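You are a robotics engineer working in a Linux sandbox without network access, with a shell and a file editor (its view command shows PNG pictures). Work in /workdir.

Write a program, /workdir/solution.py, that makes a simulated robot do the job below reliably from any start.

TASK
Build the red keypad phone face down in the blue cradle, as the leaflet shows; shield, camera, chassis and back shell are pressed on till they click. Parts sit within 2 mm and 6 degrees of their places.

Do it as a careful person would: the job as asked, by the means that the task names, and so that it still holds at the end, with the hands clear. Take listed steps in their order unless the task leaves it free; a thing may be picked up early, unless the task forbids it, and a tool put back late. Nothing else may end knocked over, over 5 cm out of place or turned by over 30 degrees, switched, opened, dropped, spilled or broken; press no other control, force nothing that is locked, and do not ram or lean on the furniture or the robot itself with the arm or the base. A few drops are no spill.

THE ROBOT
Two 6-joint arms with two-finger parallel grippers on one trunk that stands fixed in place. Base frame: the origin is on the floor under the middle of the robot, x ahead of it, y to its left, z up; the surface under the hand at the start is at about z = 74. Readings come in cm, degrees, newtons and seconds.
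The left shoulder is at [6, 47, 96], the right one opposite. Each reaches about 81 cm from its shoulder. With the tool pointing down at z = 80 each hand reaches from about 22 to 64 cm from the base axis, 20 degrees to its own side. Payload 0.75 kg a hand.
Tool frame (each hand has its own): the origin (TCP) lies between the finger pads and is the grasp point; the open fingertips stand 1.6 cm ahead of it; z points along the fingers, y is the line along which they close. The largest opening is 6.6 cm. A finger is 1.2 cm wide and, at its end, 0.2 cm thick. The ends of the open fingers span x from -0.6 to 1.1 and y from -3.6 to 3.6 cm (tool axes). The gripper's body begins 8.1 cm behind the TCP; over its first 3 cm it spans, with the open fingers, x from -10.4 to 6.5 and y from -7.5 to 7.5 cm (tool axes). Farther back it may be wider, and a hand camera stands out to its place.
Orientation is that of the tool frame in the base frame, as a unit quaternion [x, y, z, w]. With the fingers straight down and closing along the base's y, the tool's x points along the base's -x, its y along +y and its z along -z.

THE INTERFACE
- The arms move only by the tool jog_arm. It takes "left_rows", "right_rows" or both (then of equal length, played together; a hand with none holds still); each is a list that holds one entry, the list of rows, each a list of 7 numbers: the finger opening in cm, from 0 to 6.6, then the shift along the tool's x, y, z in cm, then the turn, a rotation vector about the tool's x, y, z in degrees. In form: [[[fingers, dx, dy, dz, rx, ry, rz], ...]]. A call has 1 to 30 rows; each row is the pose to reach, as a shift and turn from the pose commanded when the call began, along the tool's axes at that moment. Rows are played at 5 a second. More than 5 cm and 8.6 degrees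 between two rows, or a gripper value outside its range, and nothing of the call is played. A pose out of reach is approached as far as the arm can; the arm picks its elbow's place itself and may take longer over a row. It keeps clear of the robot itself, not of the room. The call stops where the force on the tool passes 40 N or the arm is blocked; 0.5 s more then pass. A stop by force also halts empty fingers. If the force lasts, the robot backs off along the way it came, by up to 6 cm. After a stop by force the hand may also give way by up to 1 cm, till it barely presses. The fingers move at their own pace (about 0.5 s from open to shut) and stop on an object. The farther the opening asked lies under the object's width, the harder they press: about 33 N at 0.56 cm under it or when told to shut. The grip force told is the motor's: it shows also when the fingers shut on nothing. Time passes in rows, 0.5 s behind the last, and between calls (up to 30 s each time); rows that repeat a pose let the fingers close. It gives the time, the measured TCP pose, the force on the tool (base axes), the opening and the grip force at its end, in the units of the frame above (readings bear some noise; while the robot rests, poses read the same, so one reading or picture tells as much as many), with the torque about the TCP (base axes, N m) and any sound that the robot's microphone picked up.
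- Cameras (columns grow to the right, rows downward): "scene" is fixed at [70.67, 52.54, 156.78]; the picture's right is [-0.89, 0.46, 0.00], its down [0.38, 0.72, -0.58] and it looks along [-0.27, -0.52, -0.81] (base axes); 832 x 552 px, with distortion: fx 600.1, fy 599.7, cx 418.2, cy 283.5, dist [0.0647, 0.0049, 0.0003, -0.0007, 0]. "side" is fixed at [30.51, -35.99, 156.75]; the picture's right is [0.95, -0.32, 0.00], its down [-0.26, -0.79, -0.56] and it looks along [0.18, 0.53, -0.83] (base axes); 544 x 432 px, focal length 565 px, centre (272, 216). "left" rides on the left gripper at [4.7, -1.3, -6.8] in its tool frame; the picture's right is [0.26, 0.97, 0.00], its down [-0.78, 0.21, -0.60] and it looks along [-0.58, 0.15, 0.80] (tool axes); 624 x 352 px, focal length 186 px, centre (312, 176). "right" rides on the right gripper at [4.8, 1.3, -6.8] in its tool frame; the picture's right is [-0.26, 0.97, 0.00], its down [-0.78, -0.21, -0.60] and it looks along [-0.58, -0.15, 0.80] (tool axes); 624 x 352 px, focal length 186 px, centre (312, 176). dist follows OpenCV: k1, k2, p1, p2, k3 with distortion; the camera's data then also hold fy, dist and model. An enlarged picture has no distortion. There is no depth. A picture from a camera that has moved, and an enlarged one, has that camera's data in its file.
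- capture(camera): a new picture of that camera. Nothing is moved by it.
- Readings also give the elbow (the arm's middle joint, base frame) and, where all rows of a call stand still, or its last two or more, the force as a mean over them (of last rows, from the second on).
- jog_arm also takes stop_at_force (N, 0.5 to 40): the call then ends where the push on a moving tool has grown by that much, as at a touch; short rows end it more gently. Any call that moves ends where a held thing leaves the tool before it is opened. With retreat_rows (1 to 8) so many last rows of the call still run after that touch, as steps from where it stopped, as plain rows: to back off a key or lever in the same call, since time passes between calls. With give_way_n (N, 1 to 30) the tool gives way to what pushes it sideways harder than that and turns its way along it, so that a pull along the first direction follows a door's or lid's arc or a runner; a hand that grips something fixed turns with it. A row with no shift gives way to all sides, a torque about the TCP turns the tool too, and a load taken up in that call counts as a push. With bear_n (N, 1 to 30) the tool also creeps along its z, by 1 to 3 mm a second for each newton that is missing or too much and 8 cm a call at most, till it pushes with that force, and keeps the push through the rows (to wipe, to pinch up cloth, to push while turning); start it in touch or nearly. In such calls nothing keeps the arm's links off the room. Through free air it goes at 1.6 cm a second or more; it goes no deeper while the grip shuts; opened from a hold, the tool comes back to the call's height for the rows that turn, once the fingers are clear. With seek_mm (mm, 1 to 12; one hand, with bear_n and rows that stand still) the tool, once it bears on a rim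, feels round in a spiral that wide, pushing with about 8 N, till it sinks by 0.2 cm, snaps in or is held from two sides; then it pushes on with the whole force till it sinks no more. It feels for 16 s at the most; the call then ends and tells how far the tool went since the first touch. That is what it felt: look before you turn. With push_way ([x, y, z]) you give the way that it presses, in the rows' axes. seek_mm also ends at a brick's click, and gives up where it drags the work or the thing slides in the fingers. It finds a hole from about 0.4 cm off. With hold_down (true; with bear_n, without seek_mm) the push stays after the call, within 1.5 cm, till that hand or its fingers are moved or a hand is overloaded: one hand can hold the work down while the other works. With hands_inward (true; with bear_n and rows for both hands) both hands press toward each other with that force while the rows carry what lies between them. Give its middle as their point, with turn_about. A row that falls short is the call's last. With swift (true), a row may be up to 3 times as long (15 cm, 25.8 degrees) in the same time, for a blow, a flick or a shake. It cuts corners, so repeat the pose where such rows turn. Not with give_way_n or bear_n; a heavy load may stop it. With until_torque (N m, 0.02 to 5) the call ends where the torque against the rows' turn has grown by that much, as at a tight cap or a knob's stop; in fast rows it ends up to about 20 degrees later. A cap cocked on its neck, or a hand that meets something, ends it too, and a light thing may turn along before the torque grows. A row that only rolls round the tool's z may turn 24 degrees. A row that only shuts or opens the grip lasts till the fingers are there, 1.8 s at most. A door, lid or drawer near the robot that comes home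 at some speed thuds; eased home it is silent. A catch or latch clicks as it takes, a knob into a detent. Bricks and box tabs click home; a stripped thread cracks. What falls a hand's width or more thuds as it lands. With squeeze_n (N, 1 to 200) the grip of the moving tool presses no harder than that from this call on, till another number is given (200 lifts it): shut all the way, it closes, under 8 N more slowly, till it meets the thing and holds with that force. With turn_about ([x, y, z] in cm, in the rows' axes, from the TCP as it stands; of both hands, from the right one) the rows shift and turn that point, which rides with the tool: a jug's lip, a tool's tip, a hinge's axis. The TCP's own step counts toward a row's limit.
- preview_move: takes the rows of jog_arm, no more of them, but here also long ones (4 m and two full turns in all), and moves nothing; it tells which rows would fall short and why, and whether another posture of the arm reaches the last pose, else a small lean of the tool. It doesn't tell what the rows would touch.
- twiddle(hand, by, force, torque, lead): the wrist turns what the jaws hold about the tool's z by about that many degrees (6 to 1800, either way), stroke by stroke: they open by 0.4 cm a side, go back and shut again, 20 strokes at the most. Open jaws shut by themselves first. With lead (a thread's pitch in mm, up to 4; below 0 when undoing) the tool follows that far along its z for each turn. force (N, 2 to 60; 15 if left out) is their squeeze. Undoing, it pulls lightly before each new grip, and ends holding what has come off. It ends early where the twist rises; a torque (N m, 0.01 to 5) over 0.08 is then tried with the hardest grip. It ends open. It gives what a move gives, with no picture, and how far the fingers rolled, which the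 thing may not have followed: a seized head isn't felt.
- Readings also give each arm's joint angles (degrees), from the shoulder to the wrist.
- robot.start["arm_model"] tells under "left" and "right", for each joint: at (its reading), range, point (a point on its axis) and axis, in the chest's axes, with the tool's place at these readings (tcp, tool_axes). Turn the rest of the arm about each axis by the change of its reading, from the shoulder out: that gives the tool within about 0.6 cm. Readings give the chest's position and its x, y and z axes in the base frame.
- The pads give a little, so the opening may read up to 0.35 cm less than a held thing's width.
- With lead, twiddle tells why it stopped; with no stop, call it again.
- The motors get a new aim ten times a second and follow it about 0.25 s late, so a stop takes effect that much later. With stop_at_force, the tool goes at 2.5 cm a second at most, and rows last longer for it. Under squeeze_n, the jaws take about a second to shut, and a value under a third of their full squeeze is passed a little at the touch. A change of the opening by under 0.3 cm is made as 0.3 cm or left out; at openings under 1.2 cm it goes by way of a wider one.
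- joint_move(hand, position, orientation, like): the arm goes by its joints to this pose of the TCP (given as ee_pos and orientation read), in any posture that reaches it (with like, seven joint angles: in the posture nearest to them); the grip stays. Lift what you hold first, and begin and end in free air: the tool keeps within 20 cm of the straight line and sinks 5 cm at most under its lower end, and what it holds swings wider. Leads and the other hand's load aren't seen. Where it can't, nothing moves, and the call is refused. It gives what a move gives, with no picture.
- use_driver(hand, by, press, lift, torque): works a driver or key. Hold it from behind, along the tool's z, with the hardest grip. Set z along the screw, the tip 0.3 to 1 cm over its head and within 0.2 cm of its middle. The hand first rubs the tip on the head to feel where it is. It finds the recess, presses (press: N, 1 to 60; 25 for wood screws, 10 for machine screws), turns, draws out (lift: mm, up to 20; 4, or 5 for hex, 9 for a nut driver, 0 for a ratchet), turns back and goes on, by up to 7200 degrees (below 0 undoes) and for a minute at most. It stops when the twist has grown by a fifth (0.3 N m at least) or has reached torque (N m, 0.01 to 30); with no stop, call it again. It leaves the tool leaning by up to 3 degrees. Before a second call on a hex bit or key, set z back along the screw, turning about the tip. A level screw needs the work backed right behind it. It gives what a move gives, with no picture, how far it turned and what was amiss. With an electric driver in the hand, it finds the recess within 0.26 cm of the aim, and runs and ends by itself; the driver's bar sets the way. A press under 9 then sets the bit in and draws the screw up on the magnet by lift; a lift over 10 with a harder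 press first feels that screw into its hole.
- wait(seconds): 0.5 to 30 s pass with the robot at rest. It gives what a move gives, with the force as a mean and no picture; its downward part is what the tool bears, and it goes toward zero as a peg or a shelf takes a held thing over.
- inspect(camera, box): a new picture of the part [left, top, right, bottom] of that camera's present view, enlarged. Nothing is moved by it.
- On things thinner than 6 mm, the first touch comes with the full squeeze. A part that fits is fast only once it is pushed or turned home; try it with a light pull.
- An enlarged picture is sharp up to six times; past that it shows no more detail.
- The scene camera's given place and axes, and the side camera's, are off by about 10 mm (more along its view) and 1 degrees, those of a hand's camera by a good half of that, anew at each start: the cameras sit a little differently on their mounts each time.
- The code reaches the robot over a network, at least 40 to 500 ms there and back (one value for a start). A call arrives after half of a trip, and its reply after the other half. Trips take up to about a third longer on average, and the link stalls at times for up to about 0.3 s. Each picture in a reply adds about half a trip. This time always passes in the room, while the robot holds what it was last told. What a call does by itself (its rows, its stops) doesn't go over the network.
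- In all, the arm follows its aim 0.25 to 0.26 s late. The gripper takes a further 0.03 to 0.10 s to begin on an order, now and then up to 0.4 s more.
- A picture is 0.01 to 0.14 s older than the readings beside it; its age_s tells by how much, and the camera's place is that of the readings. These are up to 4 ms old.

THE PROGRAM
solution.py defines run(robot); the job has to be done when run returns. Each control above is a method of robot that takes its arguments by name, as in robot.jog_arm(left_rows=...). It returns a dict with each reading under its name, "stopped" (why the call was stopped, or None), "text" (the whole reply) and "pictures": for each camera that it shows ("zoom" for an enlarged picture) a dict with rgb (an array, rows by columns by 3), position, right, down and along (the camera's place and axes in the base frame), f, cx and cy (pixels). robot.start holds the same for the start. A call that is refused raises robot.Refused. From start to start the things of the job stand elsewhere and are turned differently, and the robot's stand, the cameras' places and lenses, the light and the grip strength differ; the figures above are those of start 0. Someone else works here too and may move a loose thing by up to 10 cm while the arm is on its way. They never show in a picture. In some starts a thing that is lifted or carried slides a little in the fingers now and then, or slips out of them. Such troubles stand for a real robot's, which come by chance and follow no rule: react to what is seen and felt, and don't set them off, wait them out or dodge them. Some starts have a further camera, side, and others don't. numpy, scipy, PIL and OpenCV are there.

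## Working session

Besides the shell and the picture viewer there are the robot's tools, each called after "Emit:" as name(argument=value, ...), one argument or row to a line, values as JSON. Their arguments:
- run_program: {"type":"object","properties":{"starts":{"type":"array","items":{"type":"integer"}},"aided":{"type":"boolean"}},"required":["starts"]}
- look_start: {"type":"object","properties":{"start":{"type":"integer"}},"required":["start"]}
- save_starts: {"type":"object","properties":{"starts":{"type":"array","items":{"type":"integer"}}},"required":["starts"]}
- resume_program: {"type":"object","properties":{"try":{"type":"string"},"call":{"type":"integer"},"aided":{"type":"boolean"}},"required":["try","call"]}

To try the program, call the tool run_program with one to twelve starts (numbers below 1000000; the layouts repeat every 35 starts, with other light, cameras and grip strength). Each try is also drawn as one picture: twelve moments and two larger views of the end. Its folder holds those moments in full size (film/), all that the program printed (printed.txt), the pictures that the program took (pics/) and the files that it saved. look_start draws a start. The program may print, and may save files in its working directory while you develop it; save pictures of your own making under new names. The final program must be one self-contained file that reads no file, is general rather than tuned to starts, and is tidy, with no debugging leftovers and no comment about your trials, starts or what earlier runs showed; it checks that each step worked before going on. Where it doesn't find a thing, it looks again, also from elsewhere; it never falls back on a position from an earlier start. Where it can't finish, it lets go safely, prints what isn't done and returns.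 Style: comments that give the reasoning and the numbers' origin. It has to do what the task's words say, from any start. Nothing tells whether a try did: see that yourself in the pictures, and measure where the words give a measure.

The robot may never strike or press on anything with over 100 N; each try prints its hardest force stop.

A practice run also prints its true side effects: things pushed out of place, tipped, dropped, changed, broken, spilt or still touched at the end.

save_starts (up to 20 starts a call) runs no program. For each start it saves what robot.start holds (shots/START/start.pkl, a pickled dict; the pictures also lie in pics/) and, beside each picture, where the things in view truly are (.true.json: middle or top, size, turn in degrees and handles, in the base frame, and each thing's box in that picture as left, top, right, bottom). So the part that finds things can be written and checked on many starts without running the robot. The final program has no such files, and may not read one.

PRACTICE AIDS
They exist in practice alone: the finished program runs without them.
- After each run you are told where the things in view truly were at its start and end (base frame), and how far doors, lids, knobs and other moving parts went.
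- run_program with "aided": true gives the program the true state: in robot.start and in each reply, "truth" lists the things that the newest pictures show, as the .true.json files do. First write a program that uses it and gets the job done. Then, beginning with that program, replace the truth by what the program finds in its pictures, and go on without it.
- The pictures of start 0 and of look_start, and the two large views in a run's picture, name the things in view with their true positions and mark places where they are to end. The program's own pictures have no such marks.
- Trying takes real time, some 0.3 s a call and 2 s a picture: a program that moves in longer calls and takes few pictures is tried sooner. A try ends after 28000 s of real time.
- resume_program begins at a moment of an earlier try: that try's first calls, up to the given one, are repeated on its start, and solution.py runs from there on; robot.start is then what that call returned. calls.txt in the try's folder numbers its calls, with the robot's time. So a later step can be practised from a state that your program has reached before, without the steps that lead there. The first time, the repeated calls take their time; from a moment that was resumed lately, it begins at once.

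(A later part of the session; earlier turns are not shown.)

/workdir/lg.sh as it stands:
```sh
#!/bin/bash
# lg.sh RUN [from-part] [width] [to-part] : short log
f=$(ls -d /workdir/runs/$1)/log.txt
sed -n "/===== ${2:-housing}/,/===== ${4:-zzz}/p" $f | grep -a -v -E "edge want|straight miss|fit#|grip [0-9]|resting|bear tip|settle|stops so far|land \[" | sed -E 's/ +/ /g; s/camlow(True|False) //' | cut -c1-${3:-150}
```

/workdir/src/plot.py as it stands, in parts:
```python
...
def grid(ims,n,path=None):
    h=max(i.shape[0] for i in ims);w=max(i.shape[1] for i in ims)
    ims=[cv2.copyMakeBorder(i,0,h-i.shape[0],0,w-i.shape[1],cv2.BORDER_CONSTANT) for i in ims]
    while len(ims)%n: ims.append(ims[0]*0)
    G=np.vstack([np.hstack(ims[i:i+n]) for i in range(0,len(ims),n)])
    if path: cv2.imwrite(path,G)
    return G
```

View /workdir/v/b.png

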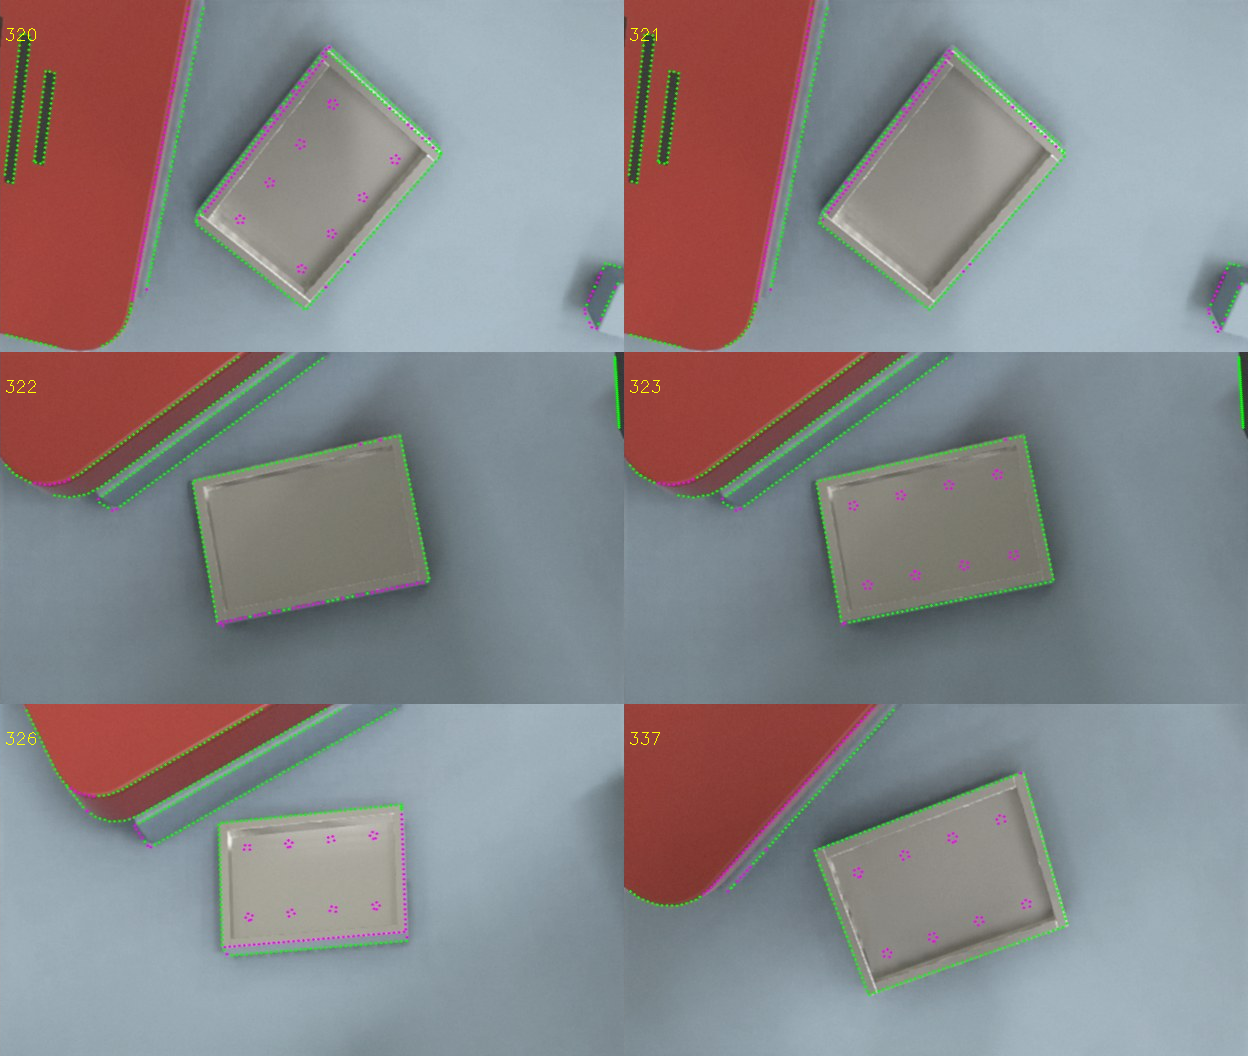

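```bash
cd /workdir && awk '/DROPPED camera/,/\[812 /' runs/054_start24905/log.txt | grep -a -E "fit#|resting|find|ORIENT|refind" | cut -c1-200 | head -16; echo; awk '/DROPPED shield/,/\[692 /' runs/054_start19992/log.txt | grep -a -E "fit#|resting|find|ORIENT|refind" | cut -c1-200 | head -22; awk '/\[821 /,/\[826 /' runs/054_start19992/log.txt | grep -a -E "fit#|find|ORIENT|refind" | cut -c1-160 | head; echo; awk '/DROPPED keypad/,/\[225 /' runs/054_start27718/log.txt | grep -a -E "fit#|resting|find|ORIENT|refind|PICK|picked" | cut -c1-200 | head -30
```

```text
[795 1231]   fit#258 r agr0.73 inn [-0.02 -0.1   0.03  0.03 -0.05  0.03] 
[796 1231]    resting camera [ -3.86 -17.38   0.42] 4.06(-3.98 -17.38 0.40 h84.1 t0.0) 4.06(-3.98 -17.38 0.40 h-96.1 t0.0) 3.93(-4.15 -17.41 1.39 h-90.0 t180.0)
[796 1231]    fit#260 r agr0.64 inn [ 0.01 -0.01 -0.    0.   -0.    0.01] 
[796 1231]    fit#261 r agr0.64 inn [ 0.01 -0.01  0.   -0.   -0.    0.01] 
[796 1231]     fit#262 r agr0.64 inn [ 0.01 -0.01  0.   -0.   -0.    0.02] 
[797 1231]    resting camera [-0.23 -4.63  0.01] -0.82(-2.39 -5.18 0.07 h-110.8 t4.8) -0.82(-2.72 -5.00 0.46 h169.8 t42.3) -1.40(-1.81 -5.06 0.00 h-178.8 t0.0)
[797 1231]    resting camera [ 0.76 -4.67 -0.  ] -2.05(0.08 -5.29 0.60 h-36.2 t90.0) -2.05(0.07 -5.30 0.60 h143.4 t90.0) -2.18(-0.74 -5.21 0.00 h142.9 t0.0)
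[798 1231]    resting camera [ -6.67 -22.48   0.39] -2.76(-6.02 -21.49 1.00 h-134.3 t90.0) -3.33(-6.87 -22.54 2.24 h40.4 t90.0) -3.66(-6.69 -21.71 2.15 h-80.2 t76.7)
[798 1231]    resting camera [ -9.85 -22.98  -0.  ] -0.60(-10.83 -22.54 0.00 h45.1 t0.0) -0.75(-10.30 -22.07 0.29 h46.8 t21.2) -0.75(-10.99 -22.50 0.60 h34.7 t90.0)
[798 1231]   find camera False (-5.75 -18.79 3.12 h-32.6 t5.9)
[800 1240]   fit#267 r agr0.73 inn [ 0.04 -0.02 -0.    0.25  0.05  0.08] 
[801 1240]    resting camera [ -3.88 -17.48   0.39] 4.00(-4.03 -17.47 0.40 h165.8 t0.0) 4.00(-4.03 -17.47 0.40 h75.7 t0.0) 3.82(-4.19 -17.44 1.39 h-90.0 t180.0)
[801 1240]    fit#269 r agr0.65 inn [-0.   -0.01 -0.    0.03 -0.01  0.01] 
[801 1240]    fit#270 r agr0.65 inn [ 0.   -0.01 -0.    0.03 -0.01  0.01] 
[801 1240]     fit#271 r agr0.65 inn [ 0.   -0.01 -0.    0.03 -0.    0.01] 
[802 1240]    resting camera [ -3.89 -22.41   0.4 ] -1.49(-3.87 -21.52 1.00 h-138.9 t90.0) -1.66(-4.46 -21.48 1.17 h75.0 t64.6) -1.69(-3.79 -21.47 1.00 h128.7 t90.0)

[683 904]   fit#264 r agr0.76 inn [-0.02  0.03  0.    0.01  0.1  -0.  ] 
[684 904]    resting shield [-2.66 -0.82  5.01] -0.35(-2.69 -0.70 3.68 h118.1 t90.0) -0.35(-2.38 -0.53 3.68 h118.2 t90.0) -0.39(-2.29 -0.66 3.36 h20.0 t91.2)
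[684 904]    resting shield [-8.89  2.19 -0.  ] -0.60(-10.68 1.90 0.00 h177.8 t0.0) -0.61(-9.14 2.87 0.00 h0.3 t0.0) -0.75(-8.99 2.37 1.01 h50.9 t46.9)
[685 904]    resting shield [-0.39 -5.36 -0.01] 1.11(0.02 -5.25 0.00 h90.5 t0.0) 1.10(0.03 -5.25 0.00 h-89.1 t0.0) 0.91(0.01 -5.28 0.73 h79.8 t27.1)
[685 904]    fit#268 r agr0.68 inn [-0.01  0.01  0.02 -0.07 -0.01 -0.04] 
[685 904]    fit#269 r agr0.68 inn [-0.01  0.01  0.03 -0.08 -0.02 -0.04] 
[685 904]     fit#270 r agr0.68 inn [-0.01  0.02  0.03 -0.1  -0.01 -0.04] 
[685 904]    resting shield [-2.09 -5.24 -0.  ] 1.42(-1.91 -5.10 0.83 h-1.0 t38.2) 0.48(-2.20 -5.30 0.36 h0.0 t180.0) 0.47(-1.78 -5.30 1.03 h74.4 t45.8)
[685 904]    fit#272 r agr0.72 inn [ 0.    0.01  0.02 -0.08 -0.02 -0.04] 
[685 904]    fit#273 r agr0.72 inn [-0.    0.02  0.03 -0.09 -0.02 -0.04] 
[686 904]    resting shield [  6.94 -16.65   0.38] -0.45(6.52 -18.44 3.13 h-77.3 t90.0) -0.60(6.74 -17.61 3.13 h-61.6 t90.0) -1.48(7.17 -16.58 2.79 h175.4 t75.3)
[687 904]    resting shield [ -7.91 -22.86   0.43] -0.29(-8.39 -22.31 2.55 h156.7 t90.0) -0.30(-8.24 -22.39 2.55 h-22.8 t90.0) -0.58(-9.41 -23.52 1.65 h67.3 t0.0)
[687 904]   find shield False (-2.66 -0.82 4.83 h-0.9 t0.5)
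[689 911]   fit#276 r agr0.77 inn [-0.03 -0.02  0.01  0.05 -0.03 -0.  ] 
[690 911]    resting shield [-2.66 -0.82  5.01] -0.34(-3.04 -0.50 3.68 h89.9 t90.0) -0.35(-2.46 -0.53 3.68 h86.7 t90.0) -0.37(-2.44 -1.28 3.67 h151.3 t81.5)
[691 911]    resting shield [-0.28 -5.42  0.03] 1.01(0.11 -5.41 0.00 h-96.6 t0.0) 1.00(0.07 -5.53 0.00 h90.4 t0.0) 0.86(0.10 -5.45 0.22 h83.0 t10.2)
[691 911]    fit#279 r agr0.67 inn [-0.    0.    0.03 -0.09 -0.01 -0.01] 
[691 911]    fit#280 r agr0.68 inn [ 0.    0.    0.04 -0.1  -0.01 -0.  ] 
[691 911]     fit#281 r agr0.68 inn [ 0.    0.01  0.04 -0.11 -0.01 -0.  ] 
[691 911]    resting shield [-1.84 -5.34 -0.  ] 0.87(-1.90 -4.54 1.19 h-173.2 t62.3) 0.83(-1.48 -5.31 0.00 h86.0 t0.0) 0.60(-2.08 -5.25 0.00 h-91.2 t0.0)
[691 911]    fit#283 r agr0.73 inn [ 0.    0.01  0.04 -0.11 -0.01 -0.02] 
[691 911]    fit#284 r agr0.73 inn [ 0.    0.01  0.04 -0.13 -0.01 -0.02] 
[821 1169]    fit#523 r agr0.68 inn [-0.    0.    0.01  0.01 -0.02  0.03] batte0.84
[821 1169]    fit#524 r agr0.69 inn [ 0.    0.01  0.01  0.   -0.02  0.03] batte0.84
[821 1169]     fit#525 r agr0.68 inn [ 0.    0.01  0.01 -0.   -0.01  0.03] batte0.84
[821 1169]   find shield True (-1.87 -4.56 1.16 h0.5 t40.2)
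[823 1175]   fit#526 r agr0.67 inn [ 0.01  0.02 -0.    0.08  0.    0.03] 
[824 1175]    fit#528 r agr0.60 inn [-0.   -0.    0.    0.02  0.02 -0.01] 
[824 1175]    fit#529 r agr0.60 inn [-0.   -0.    0.    0.01  0.02 -0.01] 
[824 1175]    fit#531 r agr0.62 inn [-0.   -0.    0.    0.02  0.01 -0.01] 
[824 1175]    fit#532 r agr0.62 inn [-0.   -0.    0.    0.01  0.02 -0.  ] 
[824 1175]     fit#533 r agr0.63 inn [-0.   -0.   -0.    0.    0.02 -0.01] 

[221 300]   fit#119 l agr0.72 inn [ 0.02 -0.01  0.04 -0.02 -0.02 -0.08] 
[222 300]    resting keypad [-3.14  0.41  4.72] -0.46(-6.57 -3.35 1.66 h139.9 t13.8) -0.64(-7.26 -1.63 1.65 h-64.8 t11.9) -1.24(-5.81 -1.10 1.79 h-87.6 t0.0)
[223 300]    resting keypad [-3.5   7.37  0.39] 1.45(-3.55 7.73 0.84 h-172.9 t15.4) 1.44(-3.64 7.71 0.86 h8.0 t19.7) 1.04(-3.62 7.44 1.66 h-90.0 t180.0)
[223 300]    resting keypad [-3.55  7.66  1.11] 1.29(-3.64 7.49 0.79 h-79.2 t15.8) 1.24(-3.56 7.72 0.84 h-173.2 t13.5) 0.98(-3.63 7.35 1.66 h0.0 t180.0)
[223 300]    fit#123 l agr0.62 inn [-0.   -0.   -0.    0.02 -0.02 -0.  ] 
[223 300]    fit#124 l agr0.62 inn [ 0.   -0.   -0.    0.02 -0.02  0.  ] 
[223 300]     fit#125 l agr0.73 inn [-0.   -0.01  0.01  0.06 -0.01  0.01] 
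[223 300]    ORIENT keypad (-3.73 7.78 1.07 h-170.8 t18.8) -> (-3.57 7.40 1.45 h-63.4 t162.5)
[223 300]   find keypad True (-3.57 7.40 1.45 h-63.4 t162.5)
[225 306]   fit#126 l agr0.68 inn [ 0.02  0.01  0.01 -0.03  0.01 -0.03] 
```

```bash
cd /workdir && python3 - <<'EOF'
import cv2,sys; sys.path.insert(0,'/workdir/src')
from plot import grid
L=[('054_start24905',262),('054_start24905',271),('054_start19992',273),('054_start19992',525),('054_start27718',125),('054_start27718',126)]
ims=[]
for r,n in L:
    i=cv2.imread(f'/workdir/runs/{r}/look/{n:03}.jpg')[:,-624:].copy(); ims.append(cv2.putText(i,f'{r[-5:]} {n}',(4,40),0,.55,(0,255,255)))
grid(ims,2,'/workdir/v/a.png')
EOF
sed -n 30,175p src/b_models.py; ./lg.sh 054_start27718 keypad 130 | grep -a -v "find .* False" | sed -n 4,40p
```

```text
def disc(x, y, across, bottom, top, paint, **more):
    return prism(circle(x, y, across), bottom, top, paint, **more)


def patch(x, y, long, wide, height, paint, **more):
    return marking(oblong(x, y, long, wide), height, paint, **more)


def spot(x, y, across, height, paint, **more):
    return marking(circle(x, y, across), height, paint, **more)


def frame(outer, inner, bottom, top, paint, **more):
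    """A wall between two outlines, as convex pieces."""
    return [prism(np.array([outer[k - 1], outer[k], inner[k], inner[k - 1]]), bottom, top, paint, **more)
            for k in range(len(outer))]


def fence(x, y, long, wide, bottom, top, paint, thick=0.16):
    outer = oblong(x, y, long + 2 * thick, wide + 2 * thick)
    return frame(outer, oblong(x, y, long, wide), bottom, top, paint, trust=0.3)


def ring(x, y, across, bottom, top, paint):
    return frame(circle(x, y, across + 0.32), circle(x, y, across), bottom, top, paint, trust=0.3)


def bench():
    top = 1.39
    solids = [block(0, 0, 16.36, 8.75, 0, top, "blue", 0.57),
              marking(np.array([[8.08, 0], [7.13, 0.92], [7.13, -0.92]]), top, "white")]
    for a in SIDES:
        solids += [block(a * 6.52, 0, 0.49, 3.2, top, top + 0.36, "guide", trust=0.1),
                   block(1.98, a * 18.22, 23.56, 23.57, 0, MAT, "mat", 0.8),
                   disc(-1.3, a * 7.4, 0.57, MAT, MAT + 0.07, "steel"),
                   disc(12.84, a * 29.04, 0.57, MAT, MAT + 0.07, "steel")]
        for b in SIDES:
            solids += [block(a * 4.61, b * 3.03, 1.21, 0.46, top, top + 0.36, "guide", trust=0.1),
                       disc(a * 7.43, b * 3.6, 0.56, top, top + 0.09, "steel")]
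    return solids + [block(*stand, MAT, STAND, "mat", trust=0.15) for stand in STANDS.values()]


def housing():
    floor = 0.13
    return [*frame(oblong(0, 0, 12.4, 5.4, 0.69), oblong(0, 0, 12.0, 5.0, 0.5), 0, 0.35, "red"),
            *frame(oblong(0, 0, 12.0, 5.0), oblong(-2.9, 0, 3.8, 4.0), 0, floor, "red"),
            patch(2.0, 0, 4.47, 3.48, floor, "glass", trust=0.3),
            *fence(2.01, 0, 5.1, 4.1, floor, floor + 0.2, "red"),
            *fence(5.28, 0, 1.0, 1.9, floor, floor + 0.2, "red"),
            *fence(-5.57, 0, 0.8, 1.3, floor, floor + 0.2, "red"),
            *[patch(5.3, 0.2 * k, 0.4, 0.1, floor, "key") for k in range(-2, 3)],
            spot(-5.59, 0, 0.1, floor, "key"),
            *[solid for x, y in ((5.4, 1.92), (-5.4, 1.82)) for solid in (
                disc(x, y, 0.6, floor, 0.59, "red", trust=0.3),
                prism(circle(x, y, 0.34), 0.6, 1.0, "red", circle(x, y, 0.15), trust=0.1))],
            *[block(a * 4.85, b * 2.45, 0.6, 0.16, floor, 0.59, "red", trust=0.1) for a in SIDES for b in SIDES],
            *[block(a * 5.95, -1.3, 0.16, 0.5, floor, 0.6, "red", trust=0.1) for a in SIDES]]


def display():
    top = 0.41
    return [block(0, 0, 5.0, 4.0, 0, top, "steel"), patch(-1.85, 0, 1.3, 2.2, top, "orange"),
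            patch(1.0, 0, 1.21, 2.61, top, "label", trust=0.3), block(0, 0, 4.6, 3.6, 0, -FILM, "lens", flat=True)]


def keypad():
    top, dots = 0.56, {(2, 1): "scarlet", (2, -1): "leaf"}
    return [block(0, 0, 4.2, 4.4, 0.17, top, "white"), block(0, 0, 3.7, 3.9, 0, 0.15, "key", trust=0),
            *[spot(0.75 * i, 1.3 * j, 0.4, top, dots.get((i, j), "key"))
              for i in range(-2, 3) for j in (-1, 0, 1)]]


def earpiece():
    top = 0.4
    return [block(0, 0, 0.9, 1.8, 0, top, "black"), patch(0, 0, 0.62, 0.91, top, "steel"),
            *[patch(0, a * 0.68, 0.62, 0.18, top, "gold") for a in SIDES]]


def microphone():
    top = 0.39
    return [block(0, 0, 0.7, 1.2, 0, top, "azure"), spot(0, 0, 0.44, top, "gold")]


def board():
    top = 0.09
    holes = ((5.43, 1.92), (-5.41, 1.81))
    return [block(0, 0, 11.4, 4.7, 0, top, "green"),
            *[solid for x, y in holes for solid in (
                spot(x, y, 0.6, top, "gold"), spot(x, y, 0.38, top + FILM, "hole", trust=0))],
            *fence(4.83, 0.0, 1.27, 1.28, top, top + 0.18, "black", 0.11),
            *ring(-4.71, -1.3, 1.28, top, top + 0.17, "black"),
            prism(oblong(-2.79, 0, 1.47, 2.28), top, top + 0.24, "chip", oblong(-2.83, 0, 1.36, 2.13)),
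            block(0.71, 0, 2.63, 1.82, top, top + 0.35, "steel", trust=0.5),
            block(-5.44, 0, 0.55, 0.75, top, top + 0.3, "steel", trust=0.3),
            block(3.22, -0.89, 0.39, 1.19, top, top + 0.31, "black", trust=0.3),
            *[patch(3.16, -0.9 + 0.35 * k, 0.34, 0.23, top + 0.34, "gold", trust=0.5) for k in (-1, 0, 1)]]


def shield():
    top = 0.36
    return [block(0, 0, 1.8, 2.6, 0, top, "steel"),
            *[spot(a * 0.5, 0.6 * k, 0.1, top, "black") for a in SIDES for k in (-1.5, -0.5, 0.5, 1.5)]]


def camera():
    body, top = 0.54, 0.98
    return [block(0, 0, 1.2, 1.2, 0, body, "black"), disc(0, 0, 0.81, body, top - 0.1, "black"),
            disc(0, 0, 0.68, top - 0.1, top, "black", trust=0.3), spot(0, 0, 0.67, top, "steel", trust=0.5),
            spot(0, 0, 0.49, top + FILM, "lens", trust=0.5)]


def buzzer():
    top = 0.32
    return [disc(0, 0, 1.19, 0, top, "brass"), spot(0, 0, 0.83, top, "chip")]


def chassis():
    top = 0.92
    return [block(0, 0, 12.4, 5.4, 0, top, "grey", 0.69), patch(4.81, 0, 1.49, 1.5, top, "hole", trust=0.3),
            patch(0.21, 0, 3.61, 3.01, top, "label"),
            *[patch(2.97, -0.85 + 0.35 * k, 0.32, 0.21, top, "gold") for k in (-1, 0, 1)],
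            *fence(0.41, 0, 5.5, 3.7, top, top + 0.13, "grey"),
            *ring(4.7, 1.61, 1.3, top, top + 0.18, "grey"), *ring(-4.29, 0, 2.1, top, top + 0.17, "grey"),
            *[block(x, a * 2.45, 0.6, 0.15, top, top + 0.2, "grey", trust=0.1) for x in (3.42, -4.02) for a in SIDES]]


def loudspeaker():
    top = 0.49
    return [disc(0, 0, 2.0, 0, top, "black"), spot(0, 0, 1.25, top, "steel")]


def lamp():
    top = 0.53
    return [disc(0, 0, 1.2, 0, top, "white"), spot(0, 0, 0.48, top, "yellow")]


def battery():
    top = 0.52
    return [block(0, 0, 5.4, 3.6, 0, top, "yellow"), patch(2.45, 0, 0.4, 3.51, top, "chip"),
            patch(-1.98, 0, 0.8, 2.76, top, "label"),
            *[patch(2.52, -0.85 + 0.35 * k, 0.36, 0.23, top + FILM, "gold", trust=0.5) for k in (-1, 0, 1)]]


def shell():
[212 285] PUT keypad (-2.94 0.00 1.44 h0.2 t0.1) True room6.9
[215 293] DROPPED keypad (-3.14 0.41 4.44 h0.4 t0.1) gap 0.03
[215 293] hunt keypad
[223 300] ORIENT keypad (-3.73 7.78 1.07 h-170.8 t18.8) -> (-3.57 7.40 1.45 h-63.4 t162.5)
[223 300] find keypad True (-3.57 7.40 1.45 h-63.4 t162.5)
[226 306] ORIENT keypad (-3.65 7.83 0.87 h-172.5 t13.7) -> (-3.52 7.51 1.31 h-71.3 t166.7)
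[226 306] find keypad True (-3.52 7.51 1.31 h-71.3 t166.7)
[226 306] PICK keypad (-3.52 7.51 1.31 h-71.3 t166.7) left lean36 room19.7 tip [-0.22 0. 0.46] z0.07 w4.40
[230 320] refind keypad [ -0.09 -0.13 0.1 1.34 -11.62 -0.8 ]
[230 320] picked False True gap 6.58
[230 320] hunt keypad
[233 323] ORIENT keypad (-3.29 7.60 0.88 h-84.0 t16.8) -> (-3.34 7.36 1.44 h-57.3 t163.6)
[238 330] ORIENT keypad (-3.35 7.85 0.96 h95.5 t31.2) -> (-3.29 7.49 1.43 h-56.0 t148.7)
[238 330] find keypad True (-3.29 7.49 1.43 h-56.0 t148.7)
[241 335] ORIENT keypad (-3.36 7.67 0.88 h-84.1 t13.5) -> (-3.38 7.50 1.41 h13.2 t166.4)
[246 341] ORIENT keypad (-3.53 7.55 0.88 h-87.9 t15.6) -> (-3.45 7.32 1.42 h-10.8 t164.7)
[250 347] ORIENT keypad (-3.55 7.84 1.01 h-173.1 t20.4) -> (-3.61 7.51 1.43 h-158.8 t161.4)
[250 347] find keypad True (-3.61 7.51 1.43 h-158.8 t161.4)
[269 376] ORIENT keypad (-3.94 7.36 0.97 h97.5 t19.5) -> (-3.68 7.23 1.43 h154.0 t160.5)
[269 376] find keypad True (-3.68 7.23 1.43 h154.0 t160.5)
[279 395] ORIENT keypad (-3.62 7.93 0.85 h-171.0 t20.7) -> (-3.58 7.70 1.39 h-177.1 t159.4)
[279 395] find keypad True (-3.58 7.70 1.39 h-177.1 t159.4)
[282 401] ORIENT keypad (-3.62 7.75 1.08 h11.3 t26.1) -> (-3.33 7.67 1.61 h-41.7 t154.5)
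[282 401] find keypad True (-3.33 7.67 1.61 h-41.7 t154.5)
[282 401] PICK keypad (-3.33 7.67 1.61 h-41.7 t154.5) left lean37 room19.5 tip [ 1.54 -0. 0.49] z0.04 w4.40
[286 416] refind keypad [ 0.1 -0.38 0.1 5.04 -4.94 -1.86]
[286 416] ORIENT keypad (-3.27 7.27 1.67 h-76.8 t156.9) -> (-3.37 7.35 1.68 h11.8 t157.0)
[286 416] picked False True gap 6.58
[286 416] PICK keypad (-3.37 7.35 1.68 h11.8 t157.0) left lean46 room22.4 tip [1.53 0. 0.46] z0.03 w4.40
[289 424] refind keypad [ -0.33 0.07 -0.26 4.12 -17.29 -5.43]
[289 424] ORIENT keypad (-3.69 7.41 1.42 h-91.9 t162.3) -> (-3.60 7.65 0.81 h-173.2 t17.7)
[289 424] CHECK FAILED keypad 0.42938498830988003
[289 424] picked False False gap 6.58
[289 424] hunt keypad
[292 430] ORIENT keypad (-3.58 7.87 0.81 h-81.8 t28.0) -> (-3.63 7.51 1.29 h-125.9 t152.3)
[299 441] ORIENT keypad (-3.49 7.57 0.90 h89.2 t12.8) -> (-3.43 7.42 1.44 h-101.3 t167.2)
[303 448] ORIENT keypad (-3.77 7.77 1.04 h9.6 t16.7) -> (-3.52 7.43 1.54 h-76.3 t163.2)
```

View /workdir/v/a.png

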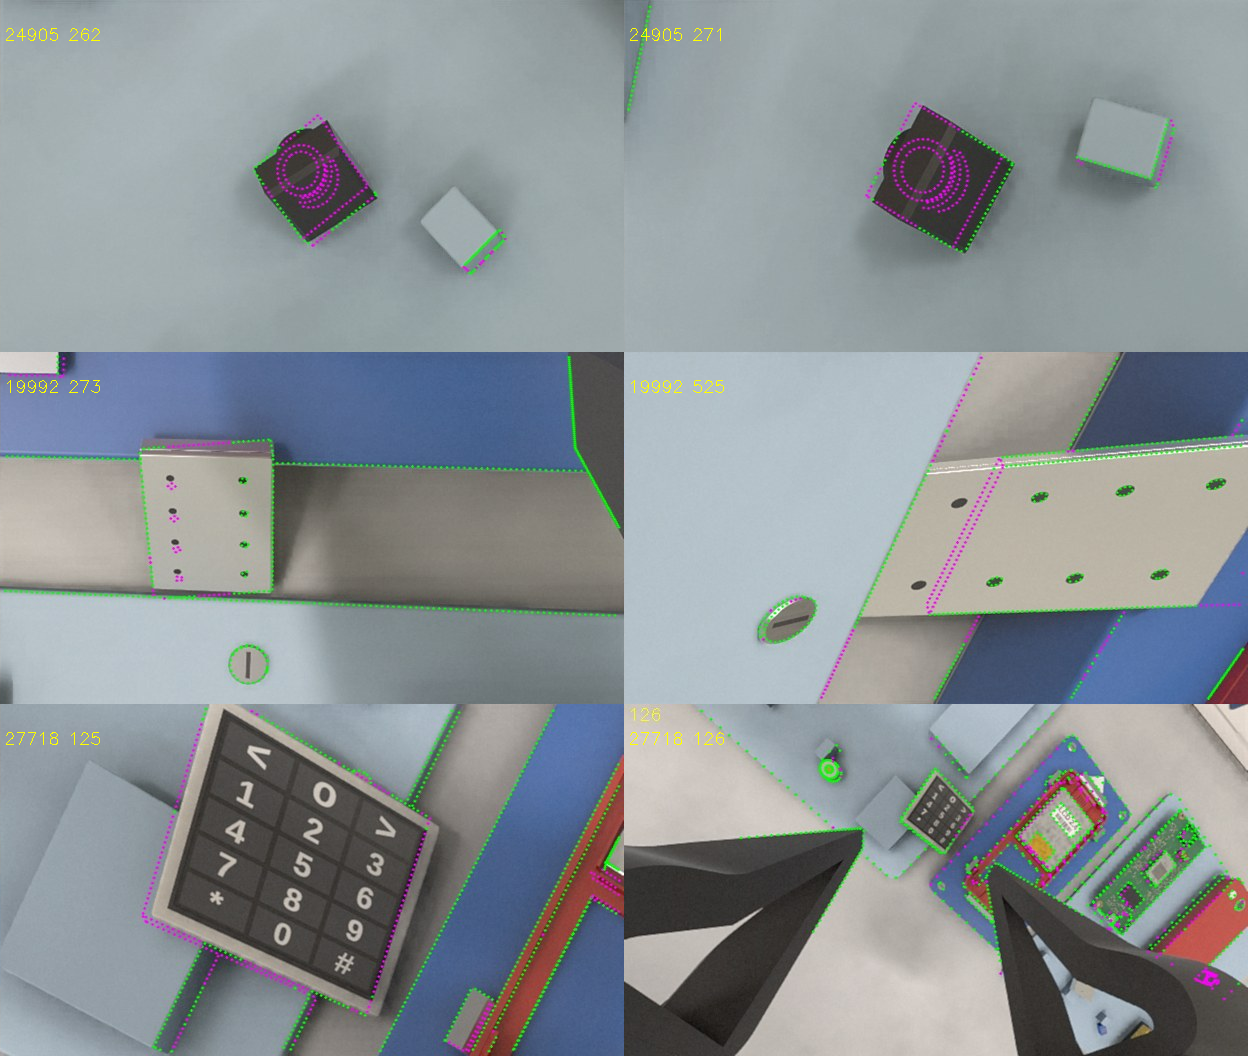

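```bash
cd /workdir && ./lg.sh 054_start22099 shell 130 | grep -a -v -E "find .* False" | head -62; echo ....; ./lg.sh 054_start20693 housing 130 | grep -a -v -E "find .* False|aim " | head -64
```

```text
[1062 1649] ===== shell
[1062 1649] confirm
[1072 1653] confirmed True None chassis:0.75[-0.01 -0.02 -0.02] loudspeaker:0.75[-0.02 0.01 0.01] lamp:0.85[ 0.01 -0.02 0.01] batt
[1072 1653] PICK shell (6.56 -19.05 1.06 h-0.1 t0.1) right lean20 room19.6 tip [-1.36 0. 0.33] z0.16 w5.40
[1089 1690] picked True True gap 5.36 vs plan [ 0.07 -0.02 0.02 0.35 0.04 -0.25]
[1089 1690] PUT shell (-0.03 0.01 2.69 h0.0 t0.3) True room7.7
[1092 1700] DROPPED shell (-0.15 0.13 5.78 h-0.0 t0.4) gap 0.0
[1092 1700] hunt shell
[1099 1709] find shell True (1.09 -2.05 4.00 h-94.0 t180.0)
[1102 1720] find shell True (1.13 -2.58 3.86 h-127.7 t159.5)
[1102 1720] PICK shell (1.13 -2.58 3.86 h-127.7 t159.5) left lean47 room6.9 tip [ 3.42 -0. 0.39] z-0.03 w5.40
[1108 1742] refind shell [-0.01 -0.14 -0.24 4.17 -2.42 -0.05]
[1108 1742] picked False True gap 6.59
[1108 1742] hunt shell
[1111 1746] find shell True (1.04 -2.70 3.28 h-160.3 t159.4)
[1111 1746] PICK shell (1.04 -2.70 3.28 h-160.3 t159.4) right lean48 room11.1 tip [ 1.32 -0. 0.5 ] z0.11 w5.40
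[1134 1795] picked True True gap 5.36 vs plan [ 0.01 0. -0.11 1.61 1.12 -0.28]
[1134 1795] PUT shell (-4.77 -21.86 7.25 h160.3 t81.7) False room36.7
[1138 1806] aim [-0.11 0.11 2.87 -0.36 0.09 -0.12] raised 0.0
[1141 1809] aim [-0.05 0.03 1.18 0.09 0.37 -0.09] raised -0.0
[1150 1825] put done False False (-4.82 -21.83 7.30 h159.6 t82.1) off [-0.06 0.03 0.05 -0.68 0.69 0.06]
[1150 1825] hunt shell
[1159 1840] find shell True (-9.29 -19.20 0.71 h150.9 t3.7)
[1162 1846] find shell True (-9.35 -19.20 0.64 h151.8 t7.7)
[1162 1846] confirm
[1172 1852] confirmed True None chassis:0.78[-0.02 -0.06 0. ] loudspeaker:0.72[-0. 0.03 0. ] lamp:0.82[ 0.02 -0.02 -0. ] battery:0
[1172 1852] PICK shell (-9.41 -19.22 0.72 h151.8 t7.5) right lean8 room30.8 tip [-3.06 0. 0.34] z0.21 w5.40
[1191 1884] picked True True gap 5.36 vs plan [-0.05 0.02 0.03 0.71 -0.06 -0.06]
[1191 1884] PUT shell (-0.05 -0.03 2.72 h0.2 t0.6) True room8.1
[1195 1895] aim [-0.17 0.02 3.01 -0.05 -0.03 -0.07] raised 0.0
[1200 1902] aim [-0.08 -0.2 1.17 -0.45 -0. -0.09] raised 0.0
[1204 1907] aim [-0.06 0.02 1.1 -0.66 -0.07 -0.09] raised 0.0
[1212 1919] land CAUGHT [0.14 0.14 0.28]
[1215 1921] aim [ 0.1 0.1 0.93 -0.51 -0.73 0.03] raised 0.0
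[1223 1933] land CAUGHT [0.13 0.11 0.35]
[1226 1935] aim [ 0.12 0.15 1.21 1.31 -2.1 0.13] raised 0.0
[1229 1938] aim [-0.05 0.1 1.32 0.04 -0.08 -0.16] raised -0.0
[1234 1944] aim [ 0.06 0. 0.8 -0.1 -0.02 -0.22] raised 0.0
[1243 1956] land CAUGHT [0.05 0.15 0.3 ]
[1246 1958] aim [ 0.18 0.34 1.33 0.37 -0.35 0.25] raised 0.0
[1253 1969] land CAUGHT [0.08 0.03 0.3 ]
[1256 1971] aim [ 0.15 0.04 0.94 1.85 -1.41 0.16] raised -0.0
[1259 1975] aim [-0.11 0.13 1.42 -0.06 -0.06 0.15] raised 0.0
[1263 1979] aim [-0.08 -0.02 1.07 -0.18 0.06 0.39] raised 0.0
[1277 1997] land CAUGHT [0.1 0.14 0.29]
[1280 1999] aim [ 0.14 0.29 0.99 0.17 -0.42 0.34] raised 0.0
[1289 2012] land CAUGHT [0.04 0.04 0.33]
[1292 2014] aim [-0.1 0.19 1.09 1.86 -1.19 0.53] raised 0.0
[1295 2017] aim [ 0.03 -0.02 1.44 0.11 0.02 -0.18] raised 0.0
[1300 2022] aim [-0.01 0. 1.07 0.15 0.07 -0.33] raised 0.0
[1309 2035] land CAUGHT [0.12 0.13 0.27]
[1312 2037] aim [ 0.17 0.08 0.96 0.32 -0.36 -0.46] raised 0.0
[1323 2052] land CAUGHT [0.09 0.1 0.31]
[1330 2060] put done True True (0.14 0.13 3.23 h-0.2 t3.0) off [ 0.19 0.15 0.51 3.51 -0.2 -0.25]
[1330 2060] PICK shell (0.14 0.13 3.23 h-0.2 t3.0) left lean16 room9.4 tip [-0.62 0. 0.31] z0.17 w5.40
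[1353 2103] picked True True gap 5.36 vs plan [-0.06 0.07 -0.1 -2.81 -0.57 0.84]
[1353 2103] PUT shell (7.21 19.94 1.27 h27.8 t2.8) False room23.9
[1356 2109] aim [-0.12 0.05 2.63 0.23 0.19 0.03] raised 0.0
[1359 2112] aim [-0.15 0.22 0.85 0.41 0.45 -0.04] raised -0.0
[1367 2126] put done False False (7.11 19.97 1.27 h27.9 t3.0) off [-0.1 0.03 -0. 0.14 0.04 0.09]
[1367 2126] hunt shell
[1370 2128] find shell True (7.01 19.98 1.08 h-152.4 t0.5)
....
[83 130] ===== housing
[83 130] PICK housing (6.51 10.02 1.10 h-0.0 t0.6) left lean8 room19.4 tip [ 0.08 -0. 0.07] z0.00 w5.40
[105 158] picked True True gap 5.37 vs plan [-0.02 -0.02 -0. 0.73 0.75 0.29]
[105 158] PUT housing (0.00 0.00 1.40 h0.0 t0.0) True room15.6
[108 167] DROPPED housing (1.70 1.92 4.25 h-0.1 t0.3) gap 0.0
[108 167] hunt housing
[123 188] ORIENT housing (3.48 5.29 1.17 h178.0 t12.4) -> (3.61 5.26 1.17 h-2.1 t13.1)
[123 188] find housing True (3.61 5.26 1.17 h-2.1 t13.1)
[126 194] ORIENT housing (3.46 5.23 1.19 h179.8 t11.8) -> (3.55 5.20 1.15 h-0.5 t12.4)
[126 194] find housing True (3.55 5.20 1.15 h-0.5 t12.4)
[126 194] PICK housing (3.55 5.20 1.15 h-0.5 t12.4) left lean16 room19.7 tip [ 4.02 -0. 0.29] z0.24 w5.40
[129 200] refind housing [ 0.33 -0. 0.03 -5.64 4.47 -1.05]
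[129 200] picked False True gap 6.56
[129 200] hunt housing
[132 203] find housing True (9.20 5.17 1.15 h179.8 t9.5)
[135 209] find housing True (4.01 5.22 1.34 h-0.1 t16.8)
[135 209] PICK housing (4.01 5.22 1.34 h-0.1 t16.8) left lean17 room26.2 tip [-4.65 0. 0.24] z0.23 w5.40
[152 238] picked False True gap 4.96
[152 238] PICK housing (3.94 5.17 1.21 h-0.4 t16.3) left lean16 room19.8 tip [-4.64 0. 0.28] z0.27 w5.40
[171 267] picked False True gap 4.96
[171 267] hunt housing
[177 274] find housing True (9.17 5.21 1.13 h179.9 t11.3)
[180 279] find housing True (3.97 5.22 1.29 h-0.1 t16.6)
[180 279] PICK housing (3.97 5.22 1.29 h-0.1 t16.6) left lean17 room26.5 tip [-4.64 0. 0.29] z0.28 w5.40
[198 309] STOPPED stopped in row 5 (left hand): the held thing left the tool; the commanded pose is now the measured one
[198 309] hunt housing
[205 316] refind housing [ 0.82 0.14 0.26 -1.58 -4.8 -3.16]
[205 316] find housing True (-1.49 5.26 1.67 h-1.0 t11.1)
[208 321] find housing True (3.72 5.17 1.18 h0.3 t14.6)
[208 321] PICK housing (3.72 5.17 1.18 h0.3 t14.6) left lean15 room25.0 tip [-4.59 0. 0.23] z0.19 w5.40
[224 349] STOPPED stopped in row 5 (left hand): the held thing left the tool; the commanded pose is now the measured one
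[224 349] hunt housing
[231 356] find housing True (8.96 5.23 1.12 h-179.9 t12.6)
[234 361] find housing True (3.75 5.23 1.28 h0.1 t16.2)
[234 361] PICK housing (3.75 5.23 1.28 h0.1 t16.2) left lean16 room20.4 tip [-4.65 0. 0.31] z0.30 w5.40
[246 379] picked False True gap 3.6
[246 379] PICK housing (3.71 5.22 1.22 h0.1 t15.9) left lean16 room24.9 tip [-4.59 0. 0.29] z0.25 w5.40
[267 411] STOPPED stopped in row 5 (left hand): the held thing left the tool; the commanded pose is now the measured one
[267 411] hunt housing
[274 419] find housing True (3.08 5.17 1.14 h-179.7 t11.5)
[277 425] find housing True (3.65 5.18 1.21 h0.2 t16.3)
[277 425] PICK housing (3.65 5.18 1.21 h0.2 t16.3) left lean18 room16.9 tip [-5.32 0. 0.26] z0.19 w5.40
[291 451] picked False True gap 5.0
[291 451] PICK housing (3.65 5.17 1.23 h0.1 t16.4) left lean18 room17.7 tip [-5.28 0. 0.27] z0.20 w5.40
[298 464] refind housing [-0.11 -0.36 0.13 0.25 1.19 4.03]
[298 464] picked False True gap 6.6
[298 464] hunt housing
[301 467] ORIENT housing (3.18 4.72 1.27 h-175.7 t19.0) -> (3.50 4.78 1.27 h4.6 t17.3)
[301 467] find housing True (3.50 4.78 1.27 h4.6 t17.3)
[301 467] PICK housing (3.50 4.78 1.27 h4.6 t17.3) left lean19 room18.2 tip [-3.02 0. 0.17] z0.08 w5.40
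[319 496] picked False True gap 0.0
[319 496] PICK housing (3.48 4.84 1.36 h4.7 t17.5) left lean19 room21.6 tip [-3.19 0. 0.21] z0.16 w5.40
[326 510] refind housing [ 0.03 -0.8 0.25 -17.91 -2.17 -4.13]
[326 510] picked False True gap 6.6
[326 510] hunt housing
[330 514] find housing True (3.43 4.03 1.61 h-0.1 t36.1)
[330 514] PICK housing (3.43 4.03 1.61 h-0.1 t36.1) left lean44 room19.6 tip [ 0.24 -0.61 1.01] z0.73 w4.58
[347 545] CHECK FAILED housing 0.21832987680483906
[347 545] picked True True gap 0.27 vs plan [-0.06 -0.31 -0.13 12.72 -3.26 -2.52]
[347 545] PUT housing (3.71 11.23 7.50 h-158.5 t80.7) False room10.1
[351 555] CHECK FAILED housing 0.08312631013501987
[354 558] CHECK FAILED housing 0.04570708108668016
[363 573] put done False False (3.77 11.24 7.56 h-158.7 t80.9) off [ 0.05 0.01 0.07 0.19 -0.15 -0.14]
[363 573] hunt housing
```

```bash
cd /workdir && grep -a -E "^\[(1111|1162|1172|1204|1330|1370) .*fit#" runs/054_start22099/log.txt | cut -c1-150; tail -40 runs/054_start20693/log.txt | grep -a "fit#" | tail -3 | cut -c1-150; sed -n 175,290p src/b_models.py
```

```text
[1111 1746]    fit#416 l agr0.79 inn [-0.   -0.01 -0.01 -0.04  0.05  0.02] 
[1111 1746]    fit#417 l agr0.79 inn [-0.01 -0.01 -0.01 -0.03  0.04  0.02] 
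[1162 1846]    fit#440 r agr0.62 inn [-0.01 -0.02  0.01  0.    0.01  0.02] 
[1162 1846]    fit#441 r agr0.62 inn [-0.02 -0.02  0.01  0.    0.    0.01] 
[1172 1852]    fit#449 r agr0.76 inn [ 0.01 -0.01  0.    0.07  0.05  0.06] batte0.79
[1172 1852]     fit#450 r agr0.76 inn [ 0.01  0.01  0.   -0.    0.03  0.01] batte0.79
[1204 1907]    fit#456 r agr0.61 inn [ 0.02  0.01 -0.   -0.04 -0.05 -0.03] shell0.73 grip [ 0.   -0.    0.    0.04  0.04  0.  ]
[1330 2060]    fit#470 r agr0.81 inn [-0.01 -0.   -0.01  0.1   0.07  0.01] shell0.80
[1330 2060]     fit#471 r agr0.77 inn [ 0.01  0.    0.01 -0.01  0.01 -0.01] chass0.72 shell0.74
[1370 2128]    fit#480 l agr0.64 inn [ 0.01  0.   -0.01  0.05 -0.    0.04] 
[1370 2128]    fit#481 l agr0.64 inn [ 0.   -0.   -0.01  0.06 -0.01  0.04] 
[1518 2070]    fit#684 l agr0.68 inn [ 0.   -0.    0.01  0.07 -0.04  0.01] housi0.62 grip [ 0.09  0.    0.01 -0.68  0.35  0.1 ]
[1521 2073]   fit#685 l agr0.68 inn [ 0.02  0.01 -0.01 -0.06  0.01 -0.03] housi0.64 grip [ 0.   -0.    0.   -0.06 -0.05 -0.02]
[1524 2076]   fit#686 l agr0.69 inn [-0.01 -0.02 -0.    0.05 -0.03 -0.02] housi0.63 grip [-0.   -0.   -0.    0.05 -0.01 -0.01]
def shell():
    top = 0.75
    return [block(0, 0, 12.4, 5.4, 0, top, "red", 0.7), spot(4.73, 1.62, 0.74, top, "label"),
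            spot(4.83, 0, 1.12, top, "steel"), spot(4.82, 0, 0.84, top + FILM, "chip"),
            *[patch(-4.3 + 0.3 * k, 0, 0.1, wide, top, "key")
              for k, wide in zip(range(-2, 3), (1.0, 1.6, 1.8, 1.6, 1.0))]]


def finger(side=1):
    """The finger on that side of the tool's y axis, in the tool's frame, with the jaws shut."""
    def section(z):
        back = 1.6 - z
        far, near = -0.18 - 0.36 * back, 0.82 + 0.2 * back
        inner, outer = -0.006 + 0.1 * back, 0.16 + 0.44 * back
        return vector([far, near, near, far], side * np.array([inner, inner, outer, outer]), z)
    return [Solid(section(-2.5), section(1.6), "finger"), Solid(section(-6.0), section(-2.5), "finger", trust=0)]
```

```bash
cd /workdir && python3 - <<'EOF'
import cv2,sys; sys.path.insert(0,'/workdir/src')
from plot import grid
L=[('054_start22099',417),('054_start22099',450),('054_start22099',456),('054_start22099',471),('054_start22099',481),('054_start20693',686)]
ims=[]
for r,n in L:
    i=cv2.imread(f'/workdir/runs/{r}/look/{n:03}.jpg')[:,-624:].copy(); ims.append(cv2.putText(i,f'{r[-5:]} {n}',(4,60),0,.55,(0,255,255)))
grid(ims,2,'/workdir/v/a.png')
EOF
grep -n "class Part" -A110 src/e_space.py | cut -d- -f2- | cut -c1-170
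```

```text
9:class Part(Thing):
    """A part of the phone. seat is its place in the frame of its host; it looks the same every period degrees."""

    def __init__(self, build, host, seat, period=360, clicks=False, hollow=False, body=None):
        x, y = STANDS[build.__name__][:2]
        self.name, self.pose, self.own_solids = build.__name__, shift(x, y, STAND), build()
        self.host, self.seat, self.period, self.clicks, self.hollow = host, shift(*seat), period, clicks, hollow
        self.body = body or self.own_solids[0]  # what the fingers may grip
        self.known, self.fitted, self.grip, self.spread = False, False, None, spread(np.ones(6))
        self.load([])
        self.small, self.flat, self.covers = self.size[0] < 3, 3 <= self.size[0] <= 10, self.size[0] > 10

    def load(self, riders):
        """Set up the part's shape, alone or together with other parts that sit in it."""
        solids = [solid.moved(rider.seats()[self]) for rider in riders for solid in rider.solids]
        super().__init__(self.name, self.own_solids + solids, self.pose)
        self.hull = self.corners[ConvexHull(self.corners).vertices]
        self._sample_faces()
        # Points that may touch a support. A hollow part rests on its rim alone.
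        step = max(0.15, self.size[0] / 60)
        outline = cv2.convexHull(self.corners[:, :2].astype(np.float32))[:, 0]
        rim = around(outline, step)
        upper = self.solids[0].corners[:, 2].max()
        sole = self.points[(self.normals[:, 2] < -0.9) & (not self.hollow)]
        crown = self.points[self.points[:, 2] > upper - 0.01]
        self.rims = np.array([np.c_[rim, np.full(len(rim), z)] for z in (0, upper)])
        self.feet = np.vstack([*self.rims, sole[::2], crown[::4]])

    def _sample_faces(self):
        """Evenly spread points on the outside, with paint and normal, found by rays from six sides."""
        step = np.sqrt(self.size[0] * self.size[1] / np.clip(25 * self.size[0] * self.size[1], 110, 300))
        found, alone = [], [Thing("", self.solids)]
        for axis in range(3):
            counts = [1 if k == axis else max(2, round(self.size[k] / step)) for k in range(3)]
            grid = lattice(*[(np.arange(n) + 0.5) / n - 0.5 for n in counts]) * self.size + self.middle
            area = np.prod(self.size) / self.size[axis] / len(grid)
            for side in SIDES:
                eye = self.middle + 1000 * side * np.eye(3)[axis]
                hits = Hits(alone, pose(place=eye), grid - eye)
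                good = (hits.thing == 0) & (hits.normal[:, axis] * side > 0.7)
                points = eye + hits.depth[good, None] * (grid - eye)[good]
                found.append((points, hits.normal[good], hits.paint[good], area / np.abs(hits.normal[good, axis])))
        # Small marks would fall between the points, so each gets one of its own.
        marks = [solid for solid in self.solids if solid.flat and solid.radius < min(0.6, self.size[0] / 8)]
        area = 0.02 * self.size[0] * self.size[1]
        found += [([mark.middle], [UP], [PAINT_NAMES.index(mark.paint)], [area]) for mark in marks]
        self.points, self.normals, self.paints, self.areas = map(np.concatenate, zip(*found))
        self.areas *= self.paints != PAINT_NAMES.index("glass")
        self.area = self.areas[self.normals[:, 2] > 0.7].sum()

    def twin(self, T, like):
        """Of the poses that look like T, the one turned least from another pose."""
        turned = heading(inverse(T) @ like)
        return T @ spin(2, np.round(turned / self.period) * self.period if self.period else turned)

    def goal(self):
        return self.host.pose @ self.seat

    def seats(self):
        """The part's place in the frame of its host, of that one's host, and so on."""
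        outer = self.host.seats() if isinstance(self.host, Part) else {}
        return {self.host: self.seat} | {host: seat @ self.seat for host, seat in outer.items()}

    def offset(self):
        return difference(self.pose, self.twin(self.goal(), self.pose))

    def seated(self, within, degrees=3.3):
        """Whether the part lies no farther aside of its place than this, and about as level and low as that allows.
        The pockets leave 0.5 mm all round, and a part that has caught on a wall lies at least twice as far aside.
        The smallest parts can lie turned by more than the task allows even in their pockets, hence the degrees."""
        off, radius, rise = self.offset(), self.size[:2].max() / 2, 0.7 * (within - 0.1)
        aside = length(off[:2]) + 0.7 * radius * abs(np.radians(off[5])) - 0.02 * self.small
        level = length(off[3:5]) < 0.7 + np.degrees(rise / radius) and abs(off[2]) < 0.1 + 1.5 * rise + 0.15 / radius
        return bool(aside < within and abs(off[5]) < degrees and level)

    def passable(self):
        """Whether the part lies within the task's 2 mm and 6 degrees, less what the measurement may be off."""
        return self.seated(0.22 if self.clicks else 0.16, 5)

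    def welcome(self):
        """Whether the part's host lies in its own place, as far as is known."""
        return not isinstance(self.host, Part) or (self.host.known and self.host.seated(0.25, 5))

    def offers(self):
        """Poses, relative to the goal, in which the part may be offered to its place, and the cost of each. A round
        part may have any heading. A small one may go in with one edge first, which lets the hand lean farther."""
        if not self.period:
            return spin(2, np.arange(0, 360, 20)), np.zeros(18)
        slants = [spin(axis, degrees) for axis in (0, 1) for degrees in (-9, -5, 5, 9) if self.size[0] < 1.5]
        slants = np.array([np.eye(4), *slants])
        return shift(0, 0, -carry(slants, self.corners)[..., 2].min(1)) @ slants, (tilt(slants) / 4) ** 2


def kit():
    """The bench, and the parts in the order of the leaflet."""
    cradle = Thing("bench", bench())
    front = Part(housing, cradle, (0, 0, 1.4), body=block(0, 0, 12.4, 5.4, 0, 0.35, "red", 0.7))
    # The board is too thin to be pinched off a flat top, so it is taken by its card holder.
    main = Part(board, front, (0, 0, 0.6), body=block(0.71, 0, 2.63, 1.82, 0.15, 0.44, "steel"))
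    inner = Part(chassis, front, (0, 0, 0.35), clicks=True, hollow=True)
    return cradle, [
        front,
        Part(display, front, (2.0, 0, 0.135)),
        Part(keypad, front, (-2.9, 0, 0)),
        Part(earpiece, front, (5.29, 0, 0.135), 180),
        Part(microphone, front, (-5.58, 0, 0.135), 180),
        main,
        Part(shield, main, (-2.8, 0, 0.09), 180, clicks=True, hollow=True),
        Part(camera, main, (4.81, 0, 0.09), 90, clicks=True),
        Part(buzzer, main, (-4.7, -1.3, 0.09), 0),
        inner,
```

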